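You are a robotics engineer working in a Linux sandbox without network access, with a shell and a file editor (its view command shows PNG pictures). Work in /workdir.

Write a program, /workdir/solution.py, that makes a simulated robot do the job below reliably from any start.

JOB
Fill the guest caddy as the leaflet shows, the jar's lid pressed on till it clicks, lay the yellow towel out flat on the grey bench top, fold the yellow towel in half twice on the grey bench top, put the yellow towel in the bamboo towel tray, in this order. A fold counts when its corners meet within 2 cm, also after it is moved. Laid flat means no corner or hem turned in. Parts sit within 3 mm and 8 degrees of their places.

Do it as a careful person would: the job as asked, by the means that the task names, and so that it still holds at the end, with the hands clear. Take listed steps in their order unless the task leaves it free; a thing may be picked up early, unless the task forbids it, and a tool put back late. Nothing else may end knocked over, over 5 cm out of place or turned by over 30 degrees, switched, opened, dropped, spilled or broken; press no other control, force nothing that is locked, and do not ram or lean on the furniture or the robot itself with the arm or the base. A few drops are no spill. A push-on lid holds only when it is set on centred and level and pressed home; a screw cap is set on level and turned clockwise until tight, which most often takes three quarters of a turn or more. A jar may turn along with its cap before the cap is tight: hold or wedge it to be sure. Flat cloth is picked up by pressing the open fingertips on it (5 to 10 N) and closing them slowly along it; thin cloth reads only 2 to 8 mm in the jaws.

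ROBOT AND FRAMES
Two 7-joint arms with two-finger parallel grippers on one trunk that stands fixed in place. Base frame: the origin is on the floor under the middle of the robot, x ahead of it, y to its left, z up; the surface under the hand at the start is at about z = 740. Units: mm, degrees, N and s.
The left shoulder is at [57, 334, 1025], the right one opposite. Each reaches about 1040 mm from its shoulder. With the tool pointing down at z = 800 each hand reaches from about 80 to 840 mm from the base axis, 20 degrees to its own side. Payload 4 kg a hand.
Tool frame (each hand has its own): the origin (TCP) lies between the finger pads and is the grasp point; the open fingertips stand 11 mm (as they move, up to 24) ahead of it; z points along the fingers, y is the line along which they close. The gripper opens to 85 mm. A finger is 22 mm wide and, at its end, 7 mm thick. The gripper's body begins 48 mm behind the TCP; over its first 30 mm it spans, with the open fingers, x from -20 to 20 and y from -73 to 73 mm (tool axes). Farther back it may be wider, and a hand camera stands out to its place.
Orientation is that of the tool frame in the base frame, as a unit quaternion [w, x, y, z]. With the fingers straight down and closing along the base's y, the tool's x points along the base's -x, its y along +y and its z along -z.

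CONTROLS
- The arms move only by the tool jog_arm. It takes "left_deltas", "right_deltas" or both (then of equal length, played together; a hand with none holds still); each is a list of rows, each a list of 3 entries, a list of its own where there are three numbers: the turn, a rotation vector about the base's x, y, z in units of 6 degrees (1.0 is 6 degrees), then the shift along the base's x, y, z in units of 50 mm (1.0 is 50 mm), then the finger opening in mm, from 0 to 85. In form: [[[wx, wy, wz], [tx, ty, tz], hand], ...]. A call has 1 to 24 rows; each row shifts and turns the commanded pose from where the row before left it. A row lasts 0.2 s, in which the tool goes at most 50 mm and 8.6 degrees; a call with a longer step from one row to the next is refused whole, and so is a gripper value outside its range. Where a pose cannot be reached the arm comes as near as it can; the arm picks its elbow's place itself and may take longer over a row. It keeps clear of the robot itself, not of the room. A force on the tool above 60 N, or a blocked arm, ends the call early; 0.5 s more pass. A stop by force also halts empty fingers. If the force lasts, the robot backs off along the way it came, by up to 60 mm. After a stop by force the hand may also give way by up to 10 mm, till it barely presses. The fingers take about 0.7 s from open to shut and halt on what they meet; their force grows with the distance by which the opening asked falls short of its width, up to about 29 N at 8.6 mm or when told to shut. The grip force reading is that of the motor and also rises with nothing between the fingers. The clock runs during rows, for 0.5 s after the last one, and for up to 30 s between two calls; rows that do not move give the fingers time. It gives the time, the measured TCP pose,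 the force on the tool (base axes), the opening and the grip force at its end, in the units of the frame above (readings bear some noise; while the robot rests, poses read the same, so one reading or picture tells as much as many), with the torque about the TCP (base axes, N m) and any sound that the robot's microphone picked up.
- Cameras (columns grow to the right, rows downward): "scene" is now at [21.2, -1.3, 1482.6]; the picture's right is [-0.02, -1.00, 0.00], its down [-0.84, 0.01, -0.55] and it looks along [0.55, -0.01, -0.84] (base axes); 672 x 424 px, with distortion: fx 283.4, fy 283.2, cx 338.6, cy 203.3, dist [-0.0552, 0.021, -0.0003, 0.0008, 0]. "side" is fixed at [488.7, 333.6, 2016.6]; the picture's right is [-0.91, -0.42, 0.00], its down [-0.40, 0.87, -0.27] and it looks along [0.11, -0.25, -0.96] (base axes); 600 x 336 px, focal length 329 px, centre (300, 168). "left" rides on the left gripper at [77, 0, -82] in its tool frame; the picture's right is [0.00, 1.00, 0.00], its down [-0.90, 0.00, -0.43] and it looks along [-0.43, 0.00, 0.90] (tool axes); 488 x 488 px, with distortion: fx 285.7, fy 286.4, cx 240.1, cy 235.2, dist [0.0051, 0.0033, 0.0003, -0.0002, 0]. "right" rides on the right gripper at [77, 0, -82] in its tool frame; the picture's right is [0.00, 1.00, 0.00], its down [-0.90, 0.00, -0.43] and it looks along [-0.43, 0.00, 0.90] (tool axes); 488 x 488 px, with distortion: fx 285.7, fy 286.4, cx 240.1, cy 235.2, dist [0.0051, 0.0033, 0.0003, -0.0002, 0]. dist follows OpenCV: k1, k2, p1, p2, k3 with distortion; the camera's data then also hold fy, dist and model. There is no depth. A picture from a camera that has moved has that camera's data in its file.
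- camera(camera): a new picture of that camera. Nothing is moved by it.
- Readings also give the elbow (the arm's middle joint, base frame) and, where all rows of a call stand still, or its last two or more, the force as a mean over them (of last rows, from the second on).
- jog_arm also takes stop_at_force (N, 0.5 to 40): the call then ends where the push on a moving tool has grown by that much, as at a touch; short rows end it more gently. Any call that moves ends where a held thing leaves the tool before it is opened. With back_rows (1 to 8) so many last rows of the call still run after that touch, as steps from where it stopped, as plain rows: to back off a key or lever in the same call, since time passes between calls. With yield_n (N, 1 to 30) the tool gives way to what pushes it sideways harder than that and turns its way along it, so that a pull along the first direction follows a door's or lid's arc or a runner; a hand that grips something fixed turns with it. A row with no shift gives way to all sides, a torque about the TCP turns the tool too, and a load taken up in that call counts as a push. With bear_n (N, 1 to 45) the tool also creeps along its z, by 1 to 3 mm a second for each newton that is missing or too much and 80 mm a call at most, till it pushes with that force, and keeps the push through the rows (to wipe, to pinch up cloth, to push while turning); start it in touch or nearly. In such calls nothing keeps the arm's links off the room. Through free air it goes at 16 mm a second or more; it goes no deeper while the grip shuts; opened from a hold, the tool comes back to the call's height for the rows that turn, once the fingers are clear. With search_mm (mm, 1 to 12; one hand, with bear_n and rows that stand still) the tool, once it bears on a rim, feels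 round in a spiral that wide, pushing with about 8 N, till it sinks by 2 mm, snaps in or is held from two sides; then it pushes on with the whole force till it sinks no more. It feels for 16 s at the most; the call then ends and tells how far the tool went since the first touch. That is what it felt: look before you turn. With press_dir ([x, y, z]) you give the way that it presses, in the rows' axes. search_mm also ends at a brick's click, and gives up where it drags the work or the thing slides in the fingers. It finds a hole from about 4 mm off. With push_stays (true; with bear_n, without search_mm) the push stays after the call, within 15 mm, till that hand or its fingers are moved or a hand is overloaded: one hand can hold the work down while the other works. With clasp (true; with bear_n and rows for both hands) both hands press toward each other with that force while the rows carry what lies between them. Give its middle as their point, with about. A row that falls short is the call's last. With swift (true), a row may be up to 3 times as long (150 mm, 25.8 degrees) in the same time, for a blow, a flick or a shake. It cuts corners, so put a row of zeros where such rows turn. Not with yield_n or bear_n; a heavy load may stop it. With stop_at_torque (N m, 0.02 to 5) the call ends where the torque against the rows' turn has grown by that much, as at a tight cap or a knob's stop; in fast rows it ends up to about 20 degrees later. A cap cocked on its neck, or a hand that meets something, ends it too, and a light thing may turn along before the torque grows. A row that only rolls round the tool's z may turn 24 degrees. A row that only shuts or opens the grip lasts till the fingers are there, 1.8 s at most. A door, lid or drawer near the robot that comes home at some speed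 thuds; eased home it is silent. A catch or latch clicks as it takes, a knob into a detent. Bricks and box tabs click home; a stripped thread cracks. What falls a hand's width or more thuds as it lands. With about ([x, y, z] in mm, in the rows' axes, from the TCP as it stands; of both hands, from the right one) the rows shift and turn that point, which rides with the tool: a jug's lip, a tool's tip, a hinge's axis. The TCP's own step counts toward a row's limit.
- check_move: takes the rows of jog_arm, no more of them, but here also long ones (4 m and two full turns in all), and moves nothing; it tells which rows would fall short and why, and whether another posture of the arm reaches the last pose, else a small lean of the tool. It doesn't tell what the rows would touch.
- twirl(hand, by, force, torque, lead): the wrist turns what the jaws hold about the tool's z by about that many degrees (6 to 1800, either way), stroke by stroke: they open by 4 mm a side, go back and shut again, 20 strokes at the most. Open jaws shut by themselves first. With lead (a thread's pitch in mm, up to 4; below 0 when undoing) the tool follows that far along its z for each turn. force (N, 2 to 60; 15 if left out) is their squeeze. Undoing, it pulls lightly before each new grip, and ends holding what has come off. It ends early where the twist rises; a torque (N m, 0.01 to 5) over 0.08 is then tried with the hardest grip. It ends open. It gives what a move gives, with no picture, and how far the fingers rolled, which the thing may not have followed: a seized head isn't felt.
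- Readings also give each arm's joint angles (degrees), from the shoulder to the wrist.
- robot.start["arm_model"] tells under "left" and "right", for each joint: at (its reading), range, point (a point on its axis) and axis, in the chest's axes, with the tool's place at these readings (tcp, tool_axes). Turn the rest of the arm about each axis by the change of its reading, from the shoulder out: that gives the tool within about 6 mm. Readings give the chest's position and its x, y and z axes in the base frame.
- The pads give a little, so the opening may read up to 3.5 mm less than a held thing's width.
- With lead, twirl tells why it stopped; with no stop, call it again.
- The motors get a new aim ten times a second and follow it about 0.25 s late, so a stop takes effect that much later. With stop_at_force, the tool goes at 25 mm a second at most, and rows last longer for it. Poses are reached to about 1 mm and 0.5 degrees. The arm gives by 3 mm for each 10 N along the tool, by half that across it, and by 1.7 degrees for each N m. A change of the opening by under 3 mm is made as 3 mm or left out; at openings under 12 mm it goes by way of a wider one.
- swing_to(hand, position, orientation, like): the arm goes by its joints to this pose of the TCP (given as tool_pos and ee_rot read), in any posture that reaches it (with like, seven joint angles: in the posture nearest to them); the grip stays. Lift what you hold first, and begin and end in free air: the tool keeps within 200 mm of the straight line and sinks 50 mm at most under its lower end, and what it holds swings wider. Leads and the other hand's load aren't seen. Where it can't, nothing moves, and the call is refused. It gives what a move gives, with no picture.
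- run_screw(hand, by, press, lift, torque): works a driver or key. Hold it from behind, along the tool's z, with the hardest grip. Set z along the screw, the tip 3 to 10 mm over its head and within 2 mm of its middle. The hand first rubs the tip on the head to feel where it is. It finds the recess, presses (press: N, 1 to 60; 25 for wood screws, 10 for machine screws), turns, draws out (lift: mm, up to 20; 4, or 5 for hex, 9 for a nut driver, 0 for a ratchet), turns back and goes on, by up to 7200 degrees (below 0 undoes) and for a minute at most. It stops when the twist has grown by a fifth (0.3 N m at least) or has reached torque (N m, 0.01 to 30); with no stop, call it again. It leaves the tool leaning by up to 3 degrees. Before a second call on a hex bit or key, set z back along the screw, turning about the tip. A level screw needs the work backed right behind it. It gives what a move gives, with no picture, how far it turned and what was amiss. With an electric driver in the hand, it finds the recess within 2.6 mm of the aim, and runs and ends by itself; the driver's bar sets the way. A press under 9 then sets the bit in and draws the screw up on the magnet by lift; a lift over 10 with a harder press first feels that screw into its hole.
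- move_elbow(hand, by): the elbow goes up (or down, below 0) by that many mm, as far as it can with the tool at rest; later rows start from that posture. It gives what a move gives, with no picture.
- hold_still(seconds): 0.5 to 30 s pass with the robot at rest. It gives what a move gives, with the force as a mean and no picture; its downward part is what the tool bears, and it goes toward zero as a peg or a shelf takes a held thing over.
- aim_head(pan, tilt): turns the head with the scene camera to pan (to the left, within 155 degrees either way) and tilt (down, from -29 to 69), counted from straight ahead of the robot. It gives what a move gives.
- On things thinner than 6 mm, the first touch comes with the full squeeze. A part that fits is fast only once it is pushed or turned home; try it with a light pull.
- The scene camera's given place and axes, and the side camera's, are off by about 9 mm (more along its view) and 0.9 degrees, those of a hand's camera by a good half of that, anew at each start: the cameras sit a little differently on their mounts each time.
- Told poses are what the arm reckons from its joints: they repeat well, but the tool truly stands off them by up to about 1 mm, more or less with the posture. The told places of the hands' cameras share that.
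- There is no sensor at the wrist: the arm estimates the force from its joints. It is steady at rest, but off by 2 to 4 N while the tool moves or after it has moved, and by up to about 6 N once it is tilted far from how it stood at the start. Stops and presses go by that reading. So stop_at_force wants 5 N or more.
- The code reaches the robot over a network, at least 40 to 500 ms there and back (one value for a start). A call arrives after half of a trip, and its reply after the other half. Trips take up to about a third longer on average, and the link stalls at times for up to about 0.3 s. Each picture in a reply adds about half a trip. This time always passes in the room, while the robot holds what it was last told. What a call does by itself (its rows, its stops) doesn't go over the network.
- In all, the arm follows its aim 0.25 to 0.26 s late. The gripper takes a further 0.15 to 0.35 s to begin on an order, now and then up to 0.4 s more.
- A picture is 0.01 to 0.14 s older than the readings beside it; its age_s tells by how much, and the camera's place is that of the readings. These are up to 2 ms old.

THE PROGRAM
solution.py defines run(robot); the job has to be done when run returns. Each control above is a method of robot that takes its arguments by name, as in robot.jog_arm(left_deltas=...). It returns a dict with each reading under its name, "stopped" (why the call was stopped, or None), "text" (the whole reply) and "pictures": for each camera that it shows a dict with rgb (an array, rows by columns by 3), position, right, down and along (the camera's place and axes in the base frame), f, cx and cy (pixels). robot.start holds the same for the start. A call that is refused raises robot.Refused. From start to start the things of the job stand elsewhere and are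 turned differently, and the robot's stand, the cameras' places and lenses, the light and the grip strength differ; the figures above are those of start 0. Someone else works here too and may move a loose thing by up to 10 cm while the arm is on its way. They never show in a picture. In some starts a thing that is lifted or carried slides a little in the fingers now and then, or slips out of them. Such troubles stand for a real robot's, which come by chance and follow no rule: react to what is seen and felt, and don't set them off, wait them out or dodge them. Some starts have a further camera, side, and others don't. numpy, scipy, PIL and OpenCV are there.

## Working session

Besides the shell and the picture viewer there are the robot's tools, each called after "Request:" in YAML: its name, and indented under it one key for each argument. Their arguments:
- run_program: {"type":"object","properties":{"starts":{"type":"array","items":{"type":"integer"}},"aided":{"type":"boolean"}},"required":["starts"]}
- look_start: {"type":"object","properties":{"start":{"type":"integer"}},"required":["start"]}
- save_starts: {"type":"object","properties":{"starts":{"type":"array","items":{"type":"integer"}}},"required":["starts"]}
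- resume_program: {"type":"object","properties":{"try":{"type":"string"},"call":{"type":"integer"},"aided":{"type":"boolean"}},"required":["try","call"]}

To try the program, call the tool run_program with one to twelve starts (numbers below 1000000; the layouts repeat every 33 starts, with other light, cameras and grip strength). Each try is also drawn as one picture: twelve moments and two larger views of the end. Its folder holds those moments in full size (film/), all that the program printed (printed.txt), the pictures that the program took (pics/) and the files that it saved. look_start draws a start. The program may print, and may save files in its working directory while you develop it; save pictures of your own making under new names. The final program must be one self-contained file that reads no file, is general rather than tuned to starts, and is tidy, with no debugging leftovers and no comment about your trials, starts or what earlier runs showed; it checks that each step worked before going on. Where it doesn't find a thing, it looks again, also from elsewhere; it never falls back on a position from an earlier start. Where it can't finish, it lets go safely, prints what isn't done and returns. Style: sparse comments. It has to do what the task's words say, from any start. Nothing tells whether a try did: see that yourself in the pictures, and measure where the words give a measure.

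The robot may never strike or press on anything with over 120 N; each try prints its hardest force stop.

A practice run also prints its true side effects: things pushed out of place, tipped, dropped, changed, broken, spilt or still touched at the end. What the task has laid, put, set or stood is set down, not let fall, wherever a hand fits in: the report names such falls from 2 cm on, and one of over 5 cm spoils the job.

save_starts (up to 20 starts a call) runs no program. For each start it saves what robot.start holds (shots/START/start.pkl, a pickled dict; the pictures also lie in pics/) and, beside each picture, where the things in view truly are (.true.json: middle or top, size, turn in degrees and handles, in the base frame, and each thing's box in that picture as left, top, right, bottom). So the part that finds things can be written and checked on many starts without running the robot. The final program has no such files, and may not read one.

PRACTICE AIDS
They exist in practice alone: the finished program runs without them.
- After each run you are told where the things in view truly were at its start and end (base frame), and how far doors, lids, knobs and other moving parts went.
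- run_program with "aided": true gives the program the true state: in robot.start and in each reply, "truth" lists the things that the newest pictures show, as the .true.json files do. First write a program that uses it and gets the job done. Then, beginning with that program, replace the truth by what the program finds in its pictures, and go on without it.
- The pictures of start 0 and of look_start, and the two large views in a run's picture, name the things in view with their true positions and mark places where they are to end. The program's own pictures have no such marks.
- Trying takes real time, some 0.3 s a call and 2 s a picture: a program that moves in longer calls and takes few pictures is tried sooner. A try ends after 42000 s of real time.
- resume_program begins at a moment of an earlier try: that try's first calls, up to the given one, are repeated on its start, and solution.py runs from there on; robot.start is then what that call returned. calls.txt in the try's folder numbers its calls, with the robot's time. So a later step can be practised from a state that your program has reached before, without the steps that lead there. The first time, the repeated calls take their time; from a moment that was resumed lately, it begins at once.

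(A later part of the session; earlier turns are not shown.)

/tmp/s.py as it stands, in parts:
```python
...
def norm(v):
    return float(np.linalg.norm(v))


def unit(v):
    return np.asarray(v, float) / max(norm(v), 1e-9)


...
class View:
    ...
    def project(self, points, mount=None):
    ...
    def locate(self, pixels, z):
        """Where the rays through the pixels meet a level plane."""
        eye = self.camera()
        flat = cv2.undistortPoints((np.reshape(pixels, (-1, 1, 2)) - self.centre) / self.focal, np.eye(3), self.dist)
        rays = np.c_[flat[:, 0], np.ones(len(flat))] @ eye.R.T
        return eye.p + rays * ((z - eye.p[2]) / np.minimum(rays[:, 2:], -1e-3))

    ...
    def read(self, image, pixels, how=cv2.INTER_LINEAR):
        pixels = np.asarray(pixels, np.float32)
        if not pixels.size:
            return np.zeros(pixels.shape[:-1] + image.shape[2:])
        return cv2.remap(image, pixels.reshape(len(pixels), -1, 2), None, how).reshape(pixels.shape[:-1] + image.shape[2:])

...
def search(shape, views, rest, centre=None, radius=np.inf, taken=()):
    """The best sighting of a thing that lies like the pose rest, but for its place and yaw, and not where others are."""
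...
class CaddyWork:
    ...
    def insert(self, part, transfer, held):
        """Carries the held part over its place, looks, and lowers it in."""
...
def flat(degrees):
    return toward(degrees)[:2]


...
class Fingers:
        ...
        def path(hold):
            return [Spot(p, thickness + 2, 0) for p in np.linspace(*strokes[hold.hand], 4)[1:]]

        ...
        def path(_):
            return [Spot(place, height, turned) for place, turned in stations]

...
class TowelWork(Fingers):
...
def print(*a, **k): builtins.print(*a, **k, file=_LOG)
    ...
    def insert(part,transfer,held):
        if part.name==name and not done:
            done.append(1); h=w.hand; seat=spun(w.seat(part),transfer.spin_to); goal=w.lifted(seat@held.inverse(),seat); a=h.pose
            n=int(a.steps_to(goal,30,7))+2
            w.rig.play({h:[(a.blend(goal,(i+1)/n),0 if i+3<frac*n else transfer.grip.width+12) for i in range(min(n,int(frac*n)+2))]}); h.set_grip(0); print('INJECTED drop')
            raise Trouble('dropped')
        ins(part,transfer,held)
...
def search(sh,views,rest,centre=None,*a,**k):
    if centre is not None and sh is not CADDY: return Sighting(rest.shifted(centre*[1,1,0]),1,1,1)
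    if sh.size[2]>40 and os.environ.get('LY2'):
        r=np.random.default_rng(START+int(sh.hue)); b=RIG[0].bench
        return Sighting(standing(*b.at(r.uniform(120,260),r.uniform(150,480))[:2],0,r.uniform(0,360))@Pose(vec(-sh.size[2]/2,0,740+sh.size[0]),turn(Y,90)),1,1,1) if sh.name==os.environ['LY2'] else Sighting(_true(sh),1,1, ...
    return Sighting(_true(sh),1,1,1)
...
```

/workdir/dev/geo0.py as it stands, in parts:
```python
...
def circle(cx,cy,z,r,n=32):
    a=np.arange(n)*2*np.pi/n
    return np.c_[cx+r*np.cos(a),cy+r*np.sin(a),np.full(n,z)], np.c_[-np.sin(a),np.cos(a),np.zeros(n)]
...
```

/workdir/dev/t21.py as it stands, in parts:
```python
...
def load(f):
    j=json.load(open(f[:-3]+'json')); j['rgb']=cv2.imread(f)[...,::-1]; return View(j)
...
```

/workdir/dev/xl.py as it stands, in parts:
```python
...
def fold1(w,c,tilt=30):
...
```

```bash
cd /workdir; cat dev/x42.py dev/x43.py | cut -c1-260; grep -n "def second_fold" -A14 dev/old4_p55.py | cut -c1-200; grep -n "def .*fold" dev/old*.py
```

```text
MOCK='V' in os.environ
class V: short=3; H=45; e=0; final=14; press=0; under2=True; sag=0; tilt=0; truth=False; pics=False
def own(): return np.array(TRUTH['yellow towel']['own_corners'],float)[:,:2]
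def frame_of(left,right,z): return standing(*(left+right)/2,z,heading(left-right)-90)
def snap(w):
    if V.pics: w.rig.picture('left')
def sight_corner(w,hand,expected,z):
    view=hand.look()
    if MOCK: return expected
    o=see_towel([view],w.bench,z,[w.tray.apply(BAMBOO.points),w.caddy.apply(FULL_CADDY.points)])
    cs=[c for c in (o.corners if o else []) if norm(c.p-expected)<60]
    c=min(cs,key=lambda c:norm(c.p-expected),default=None); t=min(own(),key=lambda p:norm(p-expected))
    report('corner',hand.name,c and (c.p,round(c.angle),round(c.inward)),'true',t,'expected',expected)
    return t if V.truth and norm(t-expected)<30 else c.p if c else expected
def fold_under(w,pinches,home,berth,length,width,e,thick):
    rig=w.rig; z=w.bench.z
    local={h:home.inverse().apply(vec(p.p,z)+p.sweep)[:2] for h,p in pinches.items()}
    depth=np.mean([l[0] for l in local.values()]); free,half=length-depth,length/2; top=free-half
    def at(frame,st): return lambda hold:[Spot(frame.apply([a+local[hold.hand][0]-depth,local[hold.hand][1],0])[:2],h,frame.yaw,t) for a,h,t in st]
    lift=at(home,[(depth,70,0),(depth+30,0.55*free,0)])
    lay=at(berth,[(-35,free+45,0),(-15,free,0),(half*1.38,top-14,0),(half+15,top-8,10),(half-0.34*top,0.94*top+thick,20)])
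    arc=[(half-(top-V.sag*np.sin(np.radians(2*a)))*np.cos(np.radians(a)),(top-V.sag*np.sin(np.radians(2*a)))*np.sin(np.radians(a))+thick,t) for a,t in ((55,V.tilt*.7),(35,V.tilt))]+[(depth+V.short,V.final+thick,V.tilt)]
    w.pinch(lambda hold:lift(hold)+lay(hold)+at(berth,arc)(hold),pinches)
    w.carry(lambda hold:lift(hold)+lay(hold),slice(3),step=30); rig.wait(1)
    w.carry(lay,slice(1,3),step=20); w.carry(lay,slice(3,None),step=20)
    seen={h:sight_corner(w,h,berth.apply([0,np.sign(l[1])*width/2,0])[:2],z+thick) for h,l in local.items()}
    a,b=sorted(seen,key=lambda h:-local[h][1]); goal=frame_of(seen[a],seen[b],z)
    report('goal',berth.inverse().apply(goal.p),round(goal.yaw-berth.yaw,1),round(norm(seen[a]-seen[b])))
    phi=-0.7*e/half; goal=goal@standing(0,e,0,np.degrees(phi))
    w.carry(at(goal,arc),step=12); snap(w)
    report('tilts',[round(float(np.degrees(np.arcsin(-hold.along[2])))) for hold in w.holds.values()])
    rig.play({h:[(h.pose.shifted(-hold.along*(g/2-4)+h.pose.R[:,2]*(24-tip_ahead(g))),g) for g in (16,26,36,46,56,66,76,76,76)] for h,hold in w.holds.items()}); snap(w)
    w.withdraw(*pinches)
    return goal
def halve(w,quad):
    berth=standing(*w.at(V.H,0),w.bench.z); home=frame_of(*quad.points[1:3],w.bench.z)
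    pinches={h:Pinch(quad.points[i]+31*flat(home.yaw)-11*h.side*flat(home.yaw+90),home.yaw) for h,i in ((w.left,1),(w.right,2))}
    goal=fold_under(w,pinches,home,berth,quad.sides[::2].mean(),quad.sides[3],V.e,3)
    snap(w); w.left.park()
    return w.survey(w.right,goal.apply([95,0,0])[:2],-90,330,7).quad(goal.yaw)
_quarter=TowelWork.quarter
def quarter(w,quad,width):
    if not V.under2: return _quarter(w,quad,width)
    start,end=quad.points[1:3]; along=heading(end-start); ahead,behind=flat(along),flat(along+90)
    home=standing(*start+HALVED_DEPTH/2*behind,w.bench.z,along); berth=standing(*w.at(V.H,0),w.bench.z)
    pinches={h:Pinch(start+32*ahead+i*behind,along,6,78,5) for h,i in ((w.right,15),(w.left,HALVED_DEPTH-30))}
    goal=fold_under(w,pinches,home,berth,width,HALVED_DEPTH,0,9)
    snap(w); w.left.park()
    return w.survey(w.right,goal.apply([75,0,0])[:2],-90,230,12).quad(goal.yaw-90)
TowelWork.halve,TowelWork.quarter=halve,quarter
def setup(robot):
    rig=Rig(robot); RIG.append(rig); b=rig.bench=truth_bench(robot)
    c=TRUTH['walnut guest caddy']; w=TowelWork(rig,standing(*c['centre'][:2],740,c['yaw'])); w.lane=b.middle-165
    w.tray=standing(*b.at(420,-440))
    return w
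V.pics=V.truth=True
dev/old2_p50.py:137:    def fold(self, pinches, goals, height):
dev/old3_p50.py:137:    def fold(self, pinches, goals, height):
dev/old4_p55.py:208:    def fold_over(self, quad):
dev/old4_p55.py:236:    def fold_across(self, quad):
dev/old5_p55.py:208:    def fold_over(self, quad):
dev/old5_p55.py:236:    def fold_across(self, quad):
dev/old6_p55.py:212:    def first_fold(self, quad, berth):
dev/old6_p55.py:231:    def second_fold(self, start, goal):
dev/old7_p55.py:228:    def first_fold(self, quad, berth):
dev/old7_p55.py:247:    def second_fold(self, start, goal):
dev/old7_p55.py:334:    def fold(self):
dev/old8_p55.py:244:    def first_fold(self, quad, berth):
dev/old8_p55.py:265:    def second_fold(self, start, goal):
dev/old8_p55.py:352:    def fold(self):
dev/old_p50.py:169:    def fold(self, pairs, thickness, short, style):
```

```bash
cd /workdir; sed -n 208,262p dev/old4_p55.py | cut -c1-220; cat dev/x47.py | cut -c1-260; ls runs | sed 's/_start.*//' | uniq -c | awk '{printf "%s:%s ",$2,$1}'
```

```text
    def fold_over(self, quad):
        """Carries the far corners over onto the near ones and brushes their turned-back tips flat."""
        far_left, near_left, near_right, far_right = quad.corners
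        pinches = {self.left: Pinch.on_hem(far_left, -1), self.right: Pinch.on_hem(far_right, 1)}
        along, across = quad.yaw + 180, unit(near_right.p - near_left.p)
        goals = {self.left: near_left.p + 12 * across, self.right: near_right.p - 12 * across}

        def short_of(*stations):
            return lambda hold: [Spot(goals[hold.hand] - short * flat(along), height, along) for short, height in stations]

        def path(hold):
            run = norm(goals[hold.hand] - hold.pinch.p) - 22 - 63
            arc = [(63 + (1 - t) * run, 22 + lift * (run + 30)) for t, lift in ((0.04, 0.08), (0.38, 0.37), (0.6, 0.37), (0.92, 0.1), (1, 0))]
            return short_of(*arc, (-15, 22))(hold)

        self.pinch(path, pinches)
        self.carry(path, slice(3), step=25)
        self.carry(path, slice(3, 5), step=20)
        self.rig.picture("right"); self.rig.picture("left")
        self.rig.play({hand: [(hand.pose, 30)] for hand in pinches})
        self.carry(short_of((58, 57)))
        for hand in pinches:
            hand.grip = 0
        self.carry(short_of((118, 57), (118, 42), (118, 13.5)), step=20)
        self.carry(short_of((86, 13.5), (64, 31), (48, 33), (24, 21), (-2, 18), (-8, 72)), step=9)
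        self.rig.picture("right"); self.rig.picture("left")
        self.withdraw(*pinches)

    def fold_across(self, quad):
        """Lifts the halved towel by its middle and lays it down to the right."""
        far_left, near_left, near_right, far_right = quad.points
        along = quad.yaw - 90
        near = near_left + (near_right - near_left) * 4 / 9
        pinches = [Pinch(near + inset * flat(quad.yaw), along, 6, 64, follow=False) for inset in (17, 168)]

        def path(hold):
            return [Spot(hold.pinch.p + ahead * flat(along), height, along)
                    for ahead, height in ((-10, 100), (-70, 185), (-70, 160), (-55, 132), (-5, 120), (50, 58), (75, 30))]

        self.pinch(path, dict(zip((self.left, self.right), pinches)), dict(zip((self.right, self.left), pinches)))
        self.carry(path, slice(2), step=30)
        self.rig.wait(1)
        self.rig.picture("right"); self.rig.picture("left")
        self.carry(path, slice(2, 5), step=15)
        self.carry(path, slice(5, None), step=20)
        self.rig.picture("right"); self.rig.picture("left")
        self.release(*self.rig.hands)

    def put_away(self, quad):
        """Pinches the four corners together, lifts the towel and lays it into the tray."""
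        corner, yaw = quad.points[1], self.tray.yaw
        goal = self.tray.apply([-100, 76, 0])[:2]
        pinch = Pinch(corner + 29 * flat(quad.yaw - 40), quad.yaw - 40, 6, 70, 5)

        def path(hold):
MOCK='V' in os.environ
def own(): return np.array(TRUTH['yellow towel']['own_corners'],float)
def setup(robot):
    rig=Rig(robot); RIG.append(rig); b=rig.bench=truth_bench(robot)
    c=TRUTH['walnut guest caddy']; w=TowelWork(rig,standing(*c['centre'][:2],740,c['yaw'])); w.lane=b.middle-165
    w.tray=standing(*b.at(420,-440))
    return w
def variant():
    ls=open('/workdir/dev/queue.txt').read().strip().split('\n')
    if not MOCK: open('/workdir/dev/queue.txt','w').write('\n'.join(ls[1:]))
    return eval('dict(%s)'%ls[0])
def say(*a): print(*a); builtins.print(*a)
def trial(w,quad,skew=18,skr=None,inset=15,opening=56,bl=0,br=0,poses=((0,0,0),(65,0,0))):
    rig=w.rig
    def measure(tag):
        rig.picture('scene'); f=own(); ac=unit((f[0]-f[1])*[1,1,0]); A=np.array([[ac[1],-ac[0],0],ac,Z])
        say('H',tag,*(A@(f[3]-f[0])).round().astype(int),'/',*(A@(f[2]-f[1])).round().astype(int),'w',round(norm(f[0]-f[1])),round(norm(f[2]-f[3])),'z',round(f[0,2]),round(f[1,2]))
    left,right=quad.points[:2].mean(0),quad.points[2:].mean(0); across=unit(left-right); yaw=heading(across)-90
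    skews={w.left:skew,w.right:skew if skr is None else skr}
    pinches={h:Pinch(p-inset*h.side*across+b*flat(yaw),yaw+skews[h],3,opening,follow=False) for h,p,b in zip(rig.hands,(left,right),(bl,br))}
    def hang(tl,tr,y): return lambda hold:[Spot(hold.pinch.p+2*hold.hand.side*across-40*flat(yaw),225,yaw+y,tl if hold.hand.side>0 else tr)]
    up=lambda hold:[Spot(hold.pinch.p,70,yaw),Spot(hold.pinch.p,205,yaw)]
    w.pinch(lambda hold:up(hold)+[s for p in poses for s in hang(*p)(hold)],pinches); say('o',w.left.opening,w.right.opening); w.carry(up,step=35)
    for p in poses:
        w.carry(hang(*p)); rig.wait(0.5); measure(p)
@guarded
def run(robot):
    w=setup(robot); v=variant(); say(v)
    trial(w,Quad(np.array([[685,-21],[288,-27],[289,-322],[687,-315.]]),0,0),**v)
CAP=1e9
003:1 004:1 005:1 006:1 007:3 008:12 009:1 010:1 011:1 012:1 013:1 014:1 015:1 016:1 017:12 018:1 019:1 020:1 021:1 022:1 023:1 024:1 025:1 026:1 027:1 028:1 029:1 030:1 031:1 032:12 033:1 034:1 035:1 036:1 037:1 038:1 039:1 040:1 041:1 042:1 043:1 044:1 045:1 046:1 047:12 048:12 049:12 050:1 051:1 052:1 053:1 054:12 055:1 056:1 057:1 058:1 059:1 060:1 061:1 062:12 063:1 064:1 065:1 066:1 067:1 068:1 069:1 070:1 071:1 072:12 
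```

```bash
cd /workdir; cat > dev/m2.py <<'EOF'
import sys,glob,re,numpy as np
for run in sys.argv[1:]:
  for d in sorted(glob.glob(f'/workdir/runs/{run}_start*')):
    log=open(d+'/log.txt').read()
    if 'SCORE fold1' not in log: continue
    seg=log.split('SCORE flat')[1].split('SCORE fold1')[0]
    c=np.array(eval(re.search(r'SCORE flat.*?(\[\[.*\]\])',log)[1]),float)[:,:2]; m=c.mean(0)
    I={('F' if p[0]>m[0] else 'N')+('L' if p[1]>m[1] else 'R'):i for i,p in enumerate(c)}
    f=np.array(eval(re.search(r'SCORE fold1.*?(\[\[.*\]\])',log)[1]),float)[:,:2]; ac=f[I['FL']]-f[I['FR']]; ac/=np.linalg.norm(ac); A=np.array([[ac[1],-ac[0]],ac])
    L0,L1,R0,R1=f[[I[k] for k in('FL','NL','FR','NR')]]@A.T
    rows=[l for l in seg.split('\n') if l.startswith('#')]
    F=[re.findall(r'F\[(.*?)\]',l) for l in rows if 'bear_n' in l or 'hold' in l]
    O=[re.findall(r' o([\d.]+)',l) for l in rows if 'bear_n' in l or 'hold' in l]
    print(run,d[-3:],'L%+3.0f%+3.0f R%+3.0f%+3.0f'%(*(L1-L0),*(R1-R0)),[I[k] for k in('FL','NL','NR','FR')],O[-2:],'w',[int(np.linalg.norm(c[I[a]]-c[I[b]])) for a,b in (('FL','FR'),('NL','NR'))],re.findall(r'top ([\d.]+)',log.split('SCORE fold1')[1][:60]),'diag',int(np.linalg.norm(c[I['FL']]-c[I['NR']])-np.linalg.norm(c[I['FR']]-c[I['NL']])))
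EOF
python3 dev/m2.py 054 062 072; cat dev/t23.py | cut -c1-240
```

```text
054 166 L+40+11 R+41+12 [0, 3, 2, 1] [['4.0', '4.0'], ['4.0', '4.0']] w [296, 297] ['781.0'] diag 3
054 167 L -9 -5 R +4 -7 [0, 3, 2, 1] [['3.2', '3.6'], ['3.2', '3.6']] w [295, 298] ['759.0'] diag 1
054 170 L+52+13 R+39+13 [0, 3, 2, 1] [['5.2', '5.2'], ['5.2', '5.2']] w [291, 298] ['775.0'] diag 4
054 176 L+47+10 R+34+12 [0, 3, 2, 1] [['4.0', '3.6'], ['4.0', '3.6']] w [296, 295] ['774.0'] diag 7
054 179 L -3 +1 R -5 +2 [0, 3, 2, 1] [['3.6', '5.3'], ['3.6', '5.3']] w [295, 298] ['754.0'] diag 4
054 182 L -4 +0 R -0 +2 [0, 3, 2, 1] [['3.9', '3.9'], ['3.9', '3.9']] w [296, 296] ['756.0'] diag 1
054 186 L +7+11 R-10+10 [0, 3, 2, 1] [['4.1', '3.7'], ['4.1', '3.7']] w [296, 296] ['757.0'] diag 7
054 193 L -2 +1 R -9 -1 [0, 3, 2, 1] [['4.0', '4.0'], ['4.0', '4.0']] w [293, 297] ['756.0'] diag 6
054 197 L+44+13 R+34+13 [0, 3, 2, 1] [['4.1', '4.1'], ['4.1', '4.1']] w [293, 295] ['778.0'] diag 3
062 198 L-11 +7 R -2 +5 [0, 3, 2, 1] [['8.3', '8.3'], ['3.5', '3.5']] w [295, 298] ['756.0'] diag 2
062 199 L-13 +6 R -5 +4 [0, 3, 2, 1] [['5.2', '7.2'], ['4.8', '3.6']] w [295, 297] ['755.0'] diag 5
062 201 L -9 +7 R -4 +4 [0, 3, 2, 1] [['6.8', '7.1'], ['3.6', '3.6']] w [294, 298] ['755.0'] diag 1
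062 202 L -8+12 R-12+12 [0, 3, 2, 1] [['4.4', '8.8'], ['4.0', '3.6']] w [296, 296] ['759.0'] diag 4
062 204 L -9+12 R -5+14 [0, 3, 2, 1] [['7.1', '6.8'], ['3.6', '3.6']] w [294, 297] ['757.0'] diag -3
062 205 L-16 +5 R -7 +4 [0, 3, 2, 1] [['7.6', '6.8'], ['3.6', '3.6']] w [296, 297] ['757.0'] diag 2
062 210 L -9 +5 R -2 +6 [0, 3, 2, 1] [['7.6', '7.1'], ['3.6', '3.6']] w [296, 297] ['758.0'] diag 2
062 214 L-15 +4 R -5 +5 [0, 3, 2, 1] [['6.8', '7.5'], ['3.5', '3.5']] w [295, 298] ['757.0'] diag 5
062 222 L-13 +7 R -6 +7 [0, 3, 2, 1] [['7.1', '6.5'], ['3.7', '3.7']] w [296, 297] ['757.0'] diag 4
072 231 L-14 +4 R -5 +2 [0, 3, 2, 1] [['6.5', '6.0'], ['3.6', '5.3']] w [294, 297] ['759.0'] diag 3
072 232 L -5+15 R-17+15 [0, 3, 2, 1] [['4.0', '4.0'], ['4.0', '3.2']] w [295, 297] ['761.0'] diag 2
072 233 L-12+13 R-16+13 [0, 3, 2, 1] [['4.4', '7.6'], ['4.0', '3.6']] w [295, 299] ['759.0'] diag -2
072 255 L-18 +5 R +2 +0 [0, 3, 2, 1] [['6.5', '6.5'], ['3.6', '3.6']] w [296, 297] ['757.0'] diag 5
072 256 L -8+11 R-15+10 [0, 3, 2, 1] [['7.2', '6.8'], ['3.0', '3.4']] w [294, 296] ['758.0'] diag 3
072 258 L -9 +5 R -1 +4 [0, 3, 2, 1] [['8.4', '7.6'], ['3.4', '3.4']] w [295, 296] ['754.0'] diag 3
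072 261 L-27+17 R-32+18 [0, 3, 2, 1] [['6.8', '6.0'], ['3.6', '5.2']] w [295, 293] ['755.0'] diag 1
072 263 L-10+12 R-19 +7 [0, 3, 2, 1] [['7.2', '8.0'], ['3.5', '3.5']] w [296, 298] ['769.0'] diag 6
import sys; sys.path.insert(0,'/workdir/dev')
from t21 import *
import pickle
D=[]
tag=sys.argv[1]
for r in sys.argv[2:]:
 for d in sorted(glob.glob(f'/workdir/runs/{r}_start*')):
    log=open(d+'/log.txt').read()
    for m in re.finditer(rf'> {tag} (\[\[.*?\]\]).*\nSCORE {tag} .*spread (\d+) .*?(\[\[.*\]\])',log):
        n=re.findall(r'#(\d+) camera',log[:m.start()])[-1]
        D.append((d.split('/')[-1],pic(d,n)[0],np.array(eval(m[1]),float),np.array(eval(m[3]),float),int(m[2])))
pickle.dump(D,open('/tmp/f2.pkl','wb'))
ims=[]
for name,f,q,c,sp in D:
    v=load(f); u=unit(q[0]-q[1]+q[3]-q[2]); w=np.array([-u[1],u[0]]); o=q[1]
    a,b=np.meshgrid(np.arange(230,-30,-1.),np.arange(30,-180,-1.),indexing='ij'); P=o+a[...,None]*u+b[...,None]*w
    im=v.read(v.rgb,v.project(np.dstack([P,np.full(P.shape[:2],755)])))[...,::-1].clip(0,255).astype(np.uint8).copy()
    for p in c:
        p=v.locate(v.project(p),755)[0][:2]; cv2.circle(im,(int(30-(p-o)@w),int(230-(p-o)@u)),1,(255,0,0),-1)
    cv2.putText(im,name.replace('start','')+' s%d'%sp,(3,12),0,.4,(0,0,255)); ims.append(im)
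print(len(ims))
while len(ims)%7: ims.append(ims[0]*0)
cv2.imwrite('/workdir/v/a.png',np.vstack([np.hstack(ims[i:i+7]) for i in range(0,len(ims),7)]))
```

```bash
cd /workdir; cat dev/t21.py | cut -c1-200; cat > dev/t25.py <<'EOF'
import sys; sys.path.insert(0,'/workdir/dev')
from t21 import *
ims=[]
for r in sys.argv[1:]:
 for d in sorted(glob.glob(f'/workdir/runs/{r}_start*')):
    log=open(d+'/log.txt').read()
    for m in re.finditer(rf'> fold1 (\[\[.*?\]\]).*\nSCORE fold1 .*spread (\d+) .*?(\[\[.*\]\])',log):
        n=re.findall(r'#(\d+) camera',log[:m.start()])[-1]
        q=np.array(eval(m[1]),float); c=np.array(eval(m[3]),float)
        v=load(pic(d,n)[0]); u=unit(q[0]-q[1]+q[3]-q[2]); w=np.array([-u[1],u[0]]); o=q[1]
        a,b=np.meshgrid(np.arange(235,-25,-1.),np.arange(25,-335,-1.),indexing='ij'); P=o+a[...,None]*u+b[...,None]*w
        im=v.read(v.rgb,v.project(np.dstack([P,np.full(P.shape[:2],749)])))[...,::-1]; g=im[...,1:].mean(2); g=np.clip((g/np.median(g[60:200,60:300])-.55)*420,0,255); im=np.dstack([g]*3).astype(np.uint8).copy()
        for p in c:
            p=v.locate(v.project(p),749)[0][:2]; cv2.circle(im,(int(25-(p-o)@w),int(235-(p-o)@u)),2,(255,0,0),-1)
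        cv2.putText(im,d[-3:]+' e%d'%((c[3]-c[0]+c[2]-c[1])[:2]@w/2),(150,130),0,.6,(0,0,255)); ims.append(im)
while len(ims)%4: ims.append(ims[0]*0)
cv2.imwrite('/workdir/v/a.png',np.vstack([np.hstack(ims[i:i+4]) for i in range(0,len(ims),4)]))
EOF
python3 dev/t25.py 062 072
```

```text
import json,glob,re,sys,os,numpy as np,cv2
sys.path.insert(0,'/workdir/dev'); from pick import pic
ns={}; exec(open('/workdir/solution.py').read(),ns); globals().update({k:v for k,v in ns.items() if k!='print'})
def load(f):
    j=json.load(open(f[:-3]+'json')); j['rgb']=cv2.imread(f)[...,::-1]; return View(j)
if __name__=='__main__':
  for d in sorted(glob.glob('/workdir/runs/04[79]_start*')+glob.glob('/workdir/runs/054_start*')):
    L=open(d+'/log.txt').read().split('\n'); i=next((i for i,l in enumerate(L) if '> quad' in l),None)
    if i is None: continue
    cam=next(l for l in L[i::-1] if 'camera' in l); T=np.array(eval(re.search(r"'(\[\[.*?\]\])'",cam)[1]))[:,:2]
    t=[t for f in glob.glob(f"/workdir/shots/{int(d.split(chr(116))[-1])%33}/pics/*.true.json") for t in json.load(open(f))["things"] if t["name"]=="grey bench top"][0]["top"]; bench=Bench(t[0]-390,t[
    v=load(pic(d,cam.split()[0][1:])[0]); tray=standing(*bench.at(420,-440))
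    o=see_towel([v],bench,743,[tray.apply(BAMBOO.points)])
    M=cv2.moments(o.rim.astype(np.float32)); mid=np.array([M['m10'],M['m01']])/M['m00']
    cs=sorted(o.corners,key=lambda c:-(norm(c.p-mid)-max(0,abs(c.angle-85)-15)*2))
    print(d[-12:],*['%s %d a%d'%('T%d'%np.linalg.norm(T-c.p,axis=1).argmin() if np.linalg.norm(T-c.p,axis=1).min()<22 else 'f',norm(c.p-mid),c.angle) for c in cs[:3]],sep='|')
wall clock 1798699844.399888
```

View /workdir/v/a.png

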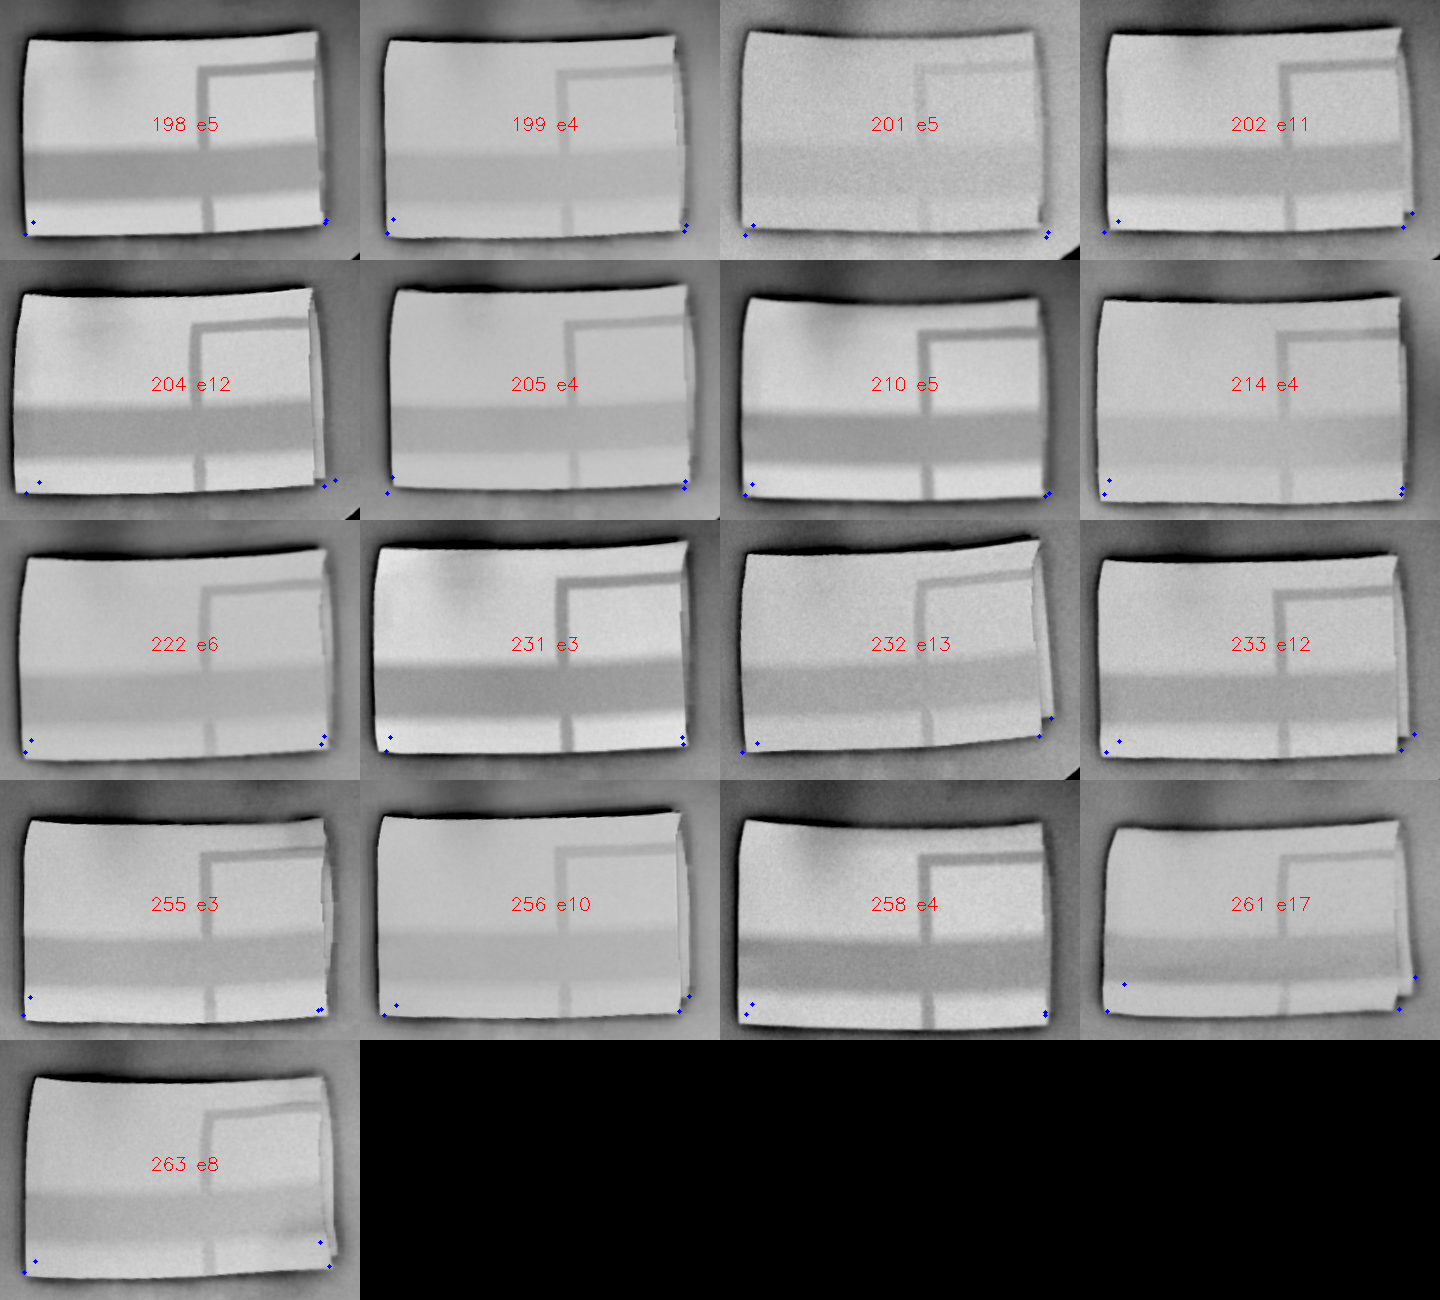

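```bash
cd /workdir; for r in 052 053 055 056 057 058 059 060 061; do for d in runs/${r}_*; do echo "== $d"; head -c 900 $d/printed.txt | cut -c1-170; done; done; sed -n 228,246p dev/old7_p55.py | cut -c1-200; sed -n 244,264p dev/old8_p55.py | cut -c1-200; sed -n 212,230p dev/old6_p55.py | cut -c1-200
```

```text
== runs/052_start11
== runs/053_start11
== runs/055_start11
{'skew': 18, 'poses': ((0, 0, 0), (65, 65, 0), (65, 0, 0), (65, -40, 0), (0, 0, 0), (0, 0, 40), (0, 0, -40))}
o 6.7 7.2
H (0, 0, 0) -30 -2 5 / -8 6 0 w 296 289 z 782 782
H (65, 65, 0) -45 -5 7 / -16 1 9 w 292 287 z 801 786
H (65, 0, 0) -50 -2 8 / -8 9 1 w 292 285 z 802 781
H (65, -40, 0) -45 4 8 / -16 14 -10 w 294 286 z 801 798
H (0, 0, 0) -32 2 5 / -11 7 -2 w 294 290 z 780 782
H (0, 0, 40) -46 -10 5 / -10 3 -1 w 291 281 z 782 783
H (0, 0, -40) -28 11 6 / -10 13 -3 w 289 287 z 782 786
== runs/056_start11
{'skew': 0}
o 4.1 6.7
H (0, 0, 0) -25 -13 4 / -9 -6 1 w 296 290 z 782 783
H (65, 0, 0) -44 -11 6 / -6 -3 2 w 294 289 z 804 782
== runs/057_start11
{'skew': 35}
o 5.5 5.5
H (0, 0, 0) -33 7 7 / -1 15 -1 w 297 291 z 780 784
H (65, 0, 0) -28 3 4 / -3 15 0 w 296 285 z 797 783
== runs/058_start11
{'skew': 18, 'inset': 33}
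o 4.3 7.7
H (0, 0, 0) -30 -1 7 / -8 5 1 w 295 290 z 780 782
H (65, 0, 0) -50 12 8 / -8 5 1 w 275 285 z 798 781
== runs/059_start11
{'skew': -34, 'poses': ((0, 0, 0), (0, 0, -34), (0, 0, -65), (0, 0, 35))}
o 6.0 6.5
H (0, 0, 0) -18 -41 0 / -20 -35 2 w 297 291 z 805 800
H (0, 0, -34) -68 -42 -9 / -43 -38 4 w 294 292 z 808 798
H (0, 0, -65) -106 -32 -15 / -80 -27 8 w 291 287 z 812 798
H (0, 0, 35) -16 -37 -2 / -4 -31 -5 w 297 291 z 802 805
== runs/060_start11
{'skew': -17, 'poses': ((0, 0, 0), (0, 0, -34), (0, 0, -65))}
o 6.5 6.5
H (0, 0, 0) -18 -8 2 / -37 -15 -24 w 285 291 z 787 815
H (0, 0, -34) -78 -7 -1 / -67 -12 -17 w 286 290 z 789 807
H (0, 0, -65) -46 10 1 / -77 14 -12 w 285 282 z 789 803
== runs/061_start11
{'skew': 0, 'poses': ((0, 0, 0), (0, 0, -35), (0, 0, -65))}
o 4.1 5.5
H (0, 0, 0) -27 -12 5 / -8 -4 1 w 296 289 z 780 781
H (0, 0, -35) -33 -5 3 / -8 -2 0 w 292 289 z 782 782
H (0, 0, -65) -33 0 3 / -8 0 0 w 282 284 z 785 783
    def first_fold(self, quad, berth):
        """Pinches and path that lift the towel by its middle and lay it down halved, with its hems at the berth.

        The skew of the pinches sets the upper leaf a little to the left, which the second fold takes back."""
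        left, right = quad.points[:2].mean(0), quad.points[2:].mean(0)
        across = unit(left - right)
        yaw, half = heading(across) - 90, norm(left - right) / 2 - 13
        pinches = {hand: Pinch(middle - 15 * hand.side * across, yaw + SKEW, 3, 56, follow=False)
                   for hand, middle in zip(self.rig.hands, (left - 7 * flat(yaw), right))}
        stations = ((-25, 205, 65), (-25, 175, 65), (35, 160, 65), (75, 140, 65), (115, 85, 50), (177, 14, 35), (197, 22, 35), (217, 60, 35))

        def path(hold):
            side = hold.hand.side * half
            between = (hold.pinch.p - side * across + berth.p[:2]) / 2 + side * flat((yaw + berth.yaw) / 2 + 90)
            return [Spot(hold.pinch.p, 70, yaw), Spot(hold.pinch.p, 205, yaw), Spot(between, 215, (yaw + berth.yaw) / 2, 30),
                    *[Spot(berth.apply([ahead, side, 0])[:2], height, berth.yaw, tilt) for ahead, height, tilt in stations]]

        return pinches, path

    def first_fold(self, quad, berth):
        """Pinches and path that lift the towel by its middle and lay it down halved, with its hems at the berth.

        The skew of the pinches sets the upper leaf a little to the left, which the second fold takes back."""
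        left, right = quad.points[:2].mean(0), quad.points[2:].mean(0)
        across = unit(left - right)
        yaw, half = heading(across) - 90, norm(left - right) / 2 - 13
        pinches = {hand: Pinch(middle - 15 * hand.side * across, yaw + SKEW, 3, 56, follow=False)
                   for hand, middle in zip(self.rig.hands, (left, right))}
        stations = ((-25, 205, 65, 12), (-25, 175, 65, 12), (35, 160, 65, 5), (75, 140, 65, 0), (115, 85, 50, 0), (177, 14, 35, 0),
                    (197, 22, 35, 0), (217, 60, 35, 0))

        def path(hold):
            side = hold.hand.side * half
            between = (hold.pinch.p - side * across + berth.p[:2]) / 2 + side * flat((yaw + berth.yaw) / 2 + 90)
            return [Spot(hold.pinch.p, 70, yaw), Spot(hold.pinch.p, 205, yaw), Spot(between, 215, (yaw + berth.yaw) / 2, 30),
                    *[Spot(berth.apply([ahead, 0, 0])[:2] + side * flat(berth.yaw + lag + 90), height, berth.yaw + lag, tilt)
                      for ahead, height, tilt, lag in stations]]

        return pinches, path

    def first_fold(self, quad, berth):
        """Pinches and path that lift the towel by its middle and lay it down halved, with its hems at the berth.

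        The skew of the pinches sets the upper leaf a little to the left, which the second fold takes back."""
        left, right = quad.points[:2].mean(0), quad.points[2:].mean(0)
        across = unit(left - right)
        yaw, half = heading(across) - 90, norm(left - right) / 2 - 13
        pinches = {hand: Pinch(middle - 15 * hand.side * across, yaw + SKEW, 3, 56, follow=False)
                   for hand, middle in zip(self.rig.hands, (left, right))}
        stations = ((-25, 205, 65), (-25, 175, 65), (35, 160, 65), (75, 140, 65), (115, 85, 50), (177, 14, 35), (197, 22, 35), (217, 60, 35))

        def path(hold):
            side = hold.hand.side * half
            between = (hold.pinch.p - side * across + berth.p[:2]) / 2 + side * flat((yaw + berth.yaw) / 2 + 90)
            return [Spot(hold.pinch.p, 70, yaw), Spot(hold.pinch.p, 205, yaw), Spot(between, 215, (yaw + berth.yaw) / 2, 30),
                    *[Spot(berth.apply([ahead, side, 0])[:2], height, berth.yaw, tilt) for ahead, height, tilt in stations]]

        return pinches, path
```

```bash
cd /workdir; for s in 231 255 258 256 263 232; do echo == $s; grep -B2 -m1 "SCORE flat" runs/072_start$s/log.txt | cut -c1-150; done; awk '/SCORE flat/{f=1} f{print} /SCORE fold1/{exit}' runs/072_start255/log.txt | cut -c1-250; head -5 runs/072_start255/calls.txt | cut -c1-200; cat dev/build.sh
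```

```text
== 231
  > quad [[645, -16], [247, -18], [245, -316], [645, -315]] [1, 1, 1, 1] 2 [-7. -4. -8. -5.] [-47.  -1.] 0 1.04
  > marks [0.001, 0.003, 0.262, -0.001]
SCORE flat t 204.2 open 1.0 top 746.0 spread 496 pairs [294, 297] [[646, -16, 746], [647, -310, 743], [250, -315, 744], [250, -18, 743]]
== 255
  > quad [[649, 43], [255, 35], [254, -262], [653, -257]] [1, 1, 1, 1] 5 [-3. -3. -7. -6.] [-49.   2.] 1 1.02
  > marks [0.0, 0.002, 0.148, 0.002]
SCORE flat t 227.7 open 1.0 top 748.0 spread 498 pairs [296, 297] [[647, 44, 743], [650, -252, 744], [251, -258, 743], [253, 39, 744]]
== 258
  > quad [[646, -43], [244, -45], [246, -344], [644, -341]] [1, 1, 1, 1] 2 [-10.  -5.  -6.  -5.] [-48.   2.] 0 1.04
  > marks [0.001, 0.004, 0.242, 0.003]
SCORE flat t 203.6 open 1.0 top 748.0 spread 497 pairs [295, 296] [[645, -44, 748], [646, -339, 743], [249, -344, 745], [248, -48, 747]]
== 256
  > quad [[642, 52], [247, 48], [245, -246], [642, -245]] [1, 1, 1, 1] 4 [-3. -1. -5. -3.] [-48.  -0.] 0 1.02
  > marks [0.002, 0.002, 0.088, 0.001]
SCORE flat t 223.1 open 1.0 top 749.0 spread 495 pairs [294, 296] [[640, 54, 743], [642, -240, 743], [245, -245, 743], [246, 51, 743]]
== 263
  > quad [[643, 81], [246, 77], [242, -219], [641, -219]] [1, 1, 1, 1] 4 [-5. -2. -7. -5.] [-50.   1.] 0 1.03
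  > marks [0.003, 0.005, 0.102, 0.005]
SCORE flat t 241.3 open 1.0 top 749.0 spread 499 pairs [296, 298] [[643, 79, 746], [640, -217, 743], [242, -218, 743], [247, 80, 743]]
== 232
  > quad [[647, -10], [247, -10], [247, -308], [645, -309]] [1, 1, 1, 1] 2 [-8. -4. -7. -6.] [-49.  -1.] 0 1.04
  > marks [0.005, 0.003, 0.112, 0.004]
SCORE flat t 222.2 open 1.0 top 747.0 spread 496 pairs [295, 297] [[649, -10, 746], [647, -305, 743], [250, -305, 743], [252, -8, 747]]
SCORE flat t 227.7 open 1.0 top 748.0 spread 498 pairs [296, 297] [[647, 44, 743], [650, -252, 744], [251, -258, 743], [253, 39, 744]]
  > plan 0.2 [('right', 90, 0, 56, array([ 453.3, -244.5])), ('left', 90, 0, 56, array([452.1,  24.1]))]
#82 jog_a t=233.8 w=1617  r [ 453.2 -245.   898.7] j[  4  24 -12 107   6  50 -69] F[1.7 2.2 1.7] o56.2  
#83 jog_a t=236.9 w=1629  l [452.7  24.1 898.2] j[ 24  36 -22  88  15  59   0] F[ 0.1 -0.4 -1. ] o56.5  
#84 jog_a t=238.7 w=1638  l [451.7  24.4 769.1] j[ 27  47 -18  95  19  41  -3] F[0.2 0.7 1.2] o56.5 r [ 453.1 -244.5  768.3] j[  6  38  -8 115  11  28 -73] F[-1.5 -0.2  0.5] o56.2  
#85 jog_a t=239.9 w=1651 {'bear_n': 10.0, 'press_dir': [0, 0, -1]} l [452.1  23.6 762.4] j[ 27  47 -17  96  20  40  -3] F[-1.2  1.7  6.5] o56.9 r [ 453.8 -244.4  763. ] j[  6  39  -8 115  11  26 -73] F[-0.5 -0.1  7.3] o56.5  
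#86 jog_a t=249.3 w=1814 {'bear_n': 10.0, 'press_dir': [0, 0, -1]} l [452.7  20.  766.9] j[ 27  47 -18  95  20  40  -3] F[-1.2 -2.2 10.3] o6.5 r [ 456.4 -242.1  767.5] j[  6  38  -9 115  10  26 -72] F[-0.2  2.  11.1] o6.5  
  > pinched [6.5, 6.5]
#87 jog_a t=253.8 w=1896  l [395.5  54.9 966.7] j[ 12  50 -43  64  11 102  66] F[-1.5 -2.7 -0.5] o3.6 r [ 300.  -208.4  960.6] j[   3   44    2   95  -23  104 -105] F[3.4 3.6 0.8] o3.6  
#88 hold_ t=255.5 w=1917 {'seconds': 1} l [395.7  54.8 966.4] j[ 12  51 -43  64  11 102  66] F[-1.3 -2.7 -0.4] o3.6 r [ 299.9 -208.4  960.6] j[   3   44    2   95  -23  104 -105] F[3.3 3.7 0.8] o3.6  
#89 jog_a t=260.1 w=1992  l [579.1 -81.9 779.8] j[ 30  74 -36  32  32  86  78] F[-1.4 -2.2  1.3] o3.2 r [ 426.5 -309.9  778.2] j[  -3   53   11   91  -23   73 -100] F[1.9 2.1 0.8] o3.6  
#90 jog_a t=261.4 w=2010  l [579.4 -81.3 778.8] j[ 30  74 -36  33  32  86  78] F[ 1.2  1.  -0.5] o24.5 r [ 426.4 -309.9  778.4] j[  -3   52   11   91  -23   73 -100] F[-0.9 -1.7  1.9] o24.5  
#91 jog_a t=263.1 w=2025  l [ 608.5 -103.9  824.1] j[ 30  70 -36  33  33  81  78] F[ 0.1 -0.1 -1.4] o24.5 r [ 459.5 -332.9  826.7] j[  -4   50   12   83  -21   82 -101] F[ 1.3  0.  -1.5] o24.5  
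#92 jog_a t=265.2 w=2033  l [ 606.9 -102.   953.3] j[ 28  59 -37  35  31  84  78] F[ 0.4  1.7 -0.5] o24.5 r [ 458.7 -333.   956.5] j[  -4   40   14   76  -20   98 -106] F[ 2.  -1.4 -0.2] o24.5  
#93 jog_a t=268.9 w=2046  l [ 387.3  398.8 1020.1] j[-48   8 -40 105   6  69 106] F[ 0.9  0.4 -0.4] o24.5  
#94 swing t=276.0 w=2072  r [ 438.8 -130.5 1070. ] j[-10  16 -46  89   9  72  18] F[ 0.  -1.   0.9] o24.5  
#95 jog_a t=277.7 w=2077  r [ 438.9 -130.8 1070. ] j[-10  16 -46  89   9  73  18] F[ 0.9 -1.4  1. ] o85.3  
#96 camera right ('[[449, 26, 743], [270, -206, 743], [272, -207, 749], [438, 41, 747]]', 0.52, 757.0)
   outline area 59513 blind 0.00 [ 435. -320.] a89 s292/134 [600. -79.] a92 s64/290 [438.  39.] a92 s294/190 [ 272. -210.] a98 s154/294
  > fold1 [[600, -79], [438, 39], [272, -210], [435, -320]] [200. 299. 196. 292.] 7
SCORE fold1 t 277.7 open 0.52 top 757.0 spread 299 pairs [2, 19] [[449, 26, 743], [270, -206, 743], [272, -207, 749], [438, 41, 747]]
1 3.1 s jog_arm
2 18.4 s swing_to
3 18.6 s camera
4 21.8 s swing_to
5 24.2 s swing_to
#!/bin/bash
# build.sh EXPERIMENT : parts + dev logging + experiment
cd /workdir; cat dev/p[1-8][0-9]_*.py dev/dev_common.py $(for f in "$@"; do echo dev/$f; done) > solution.py
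```

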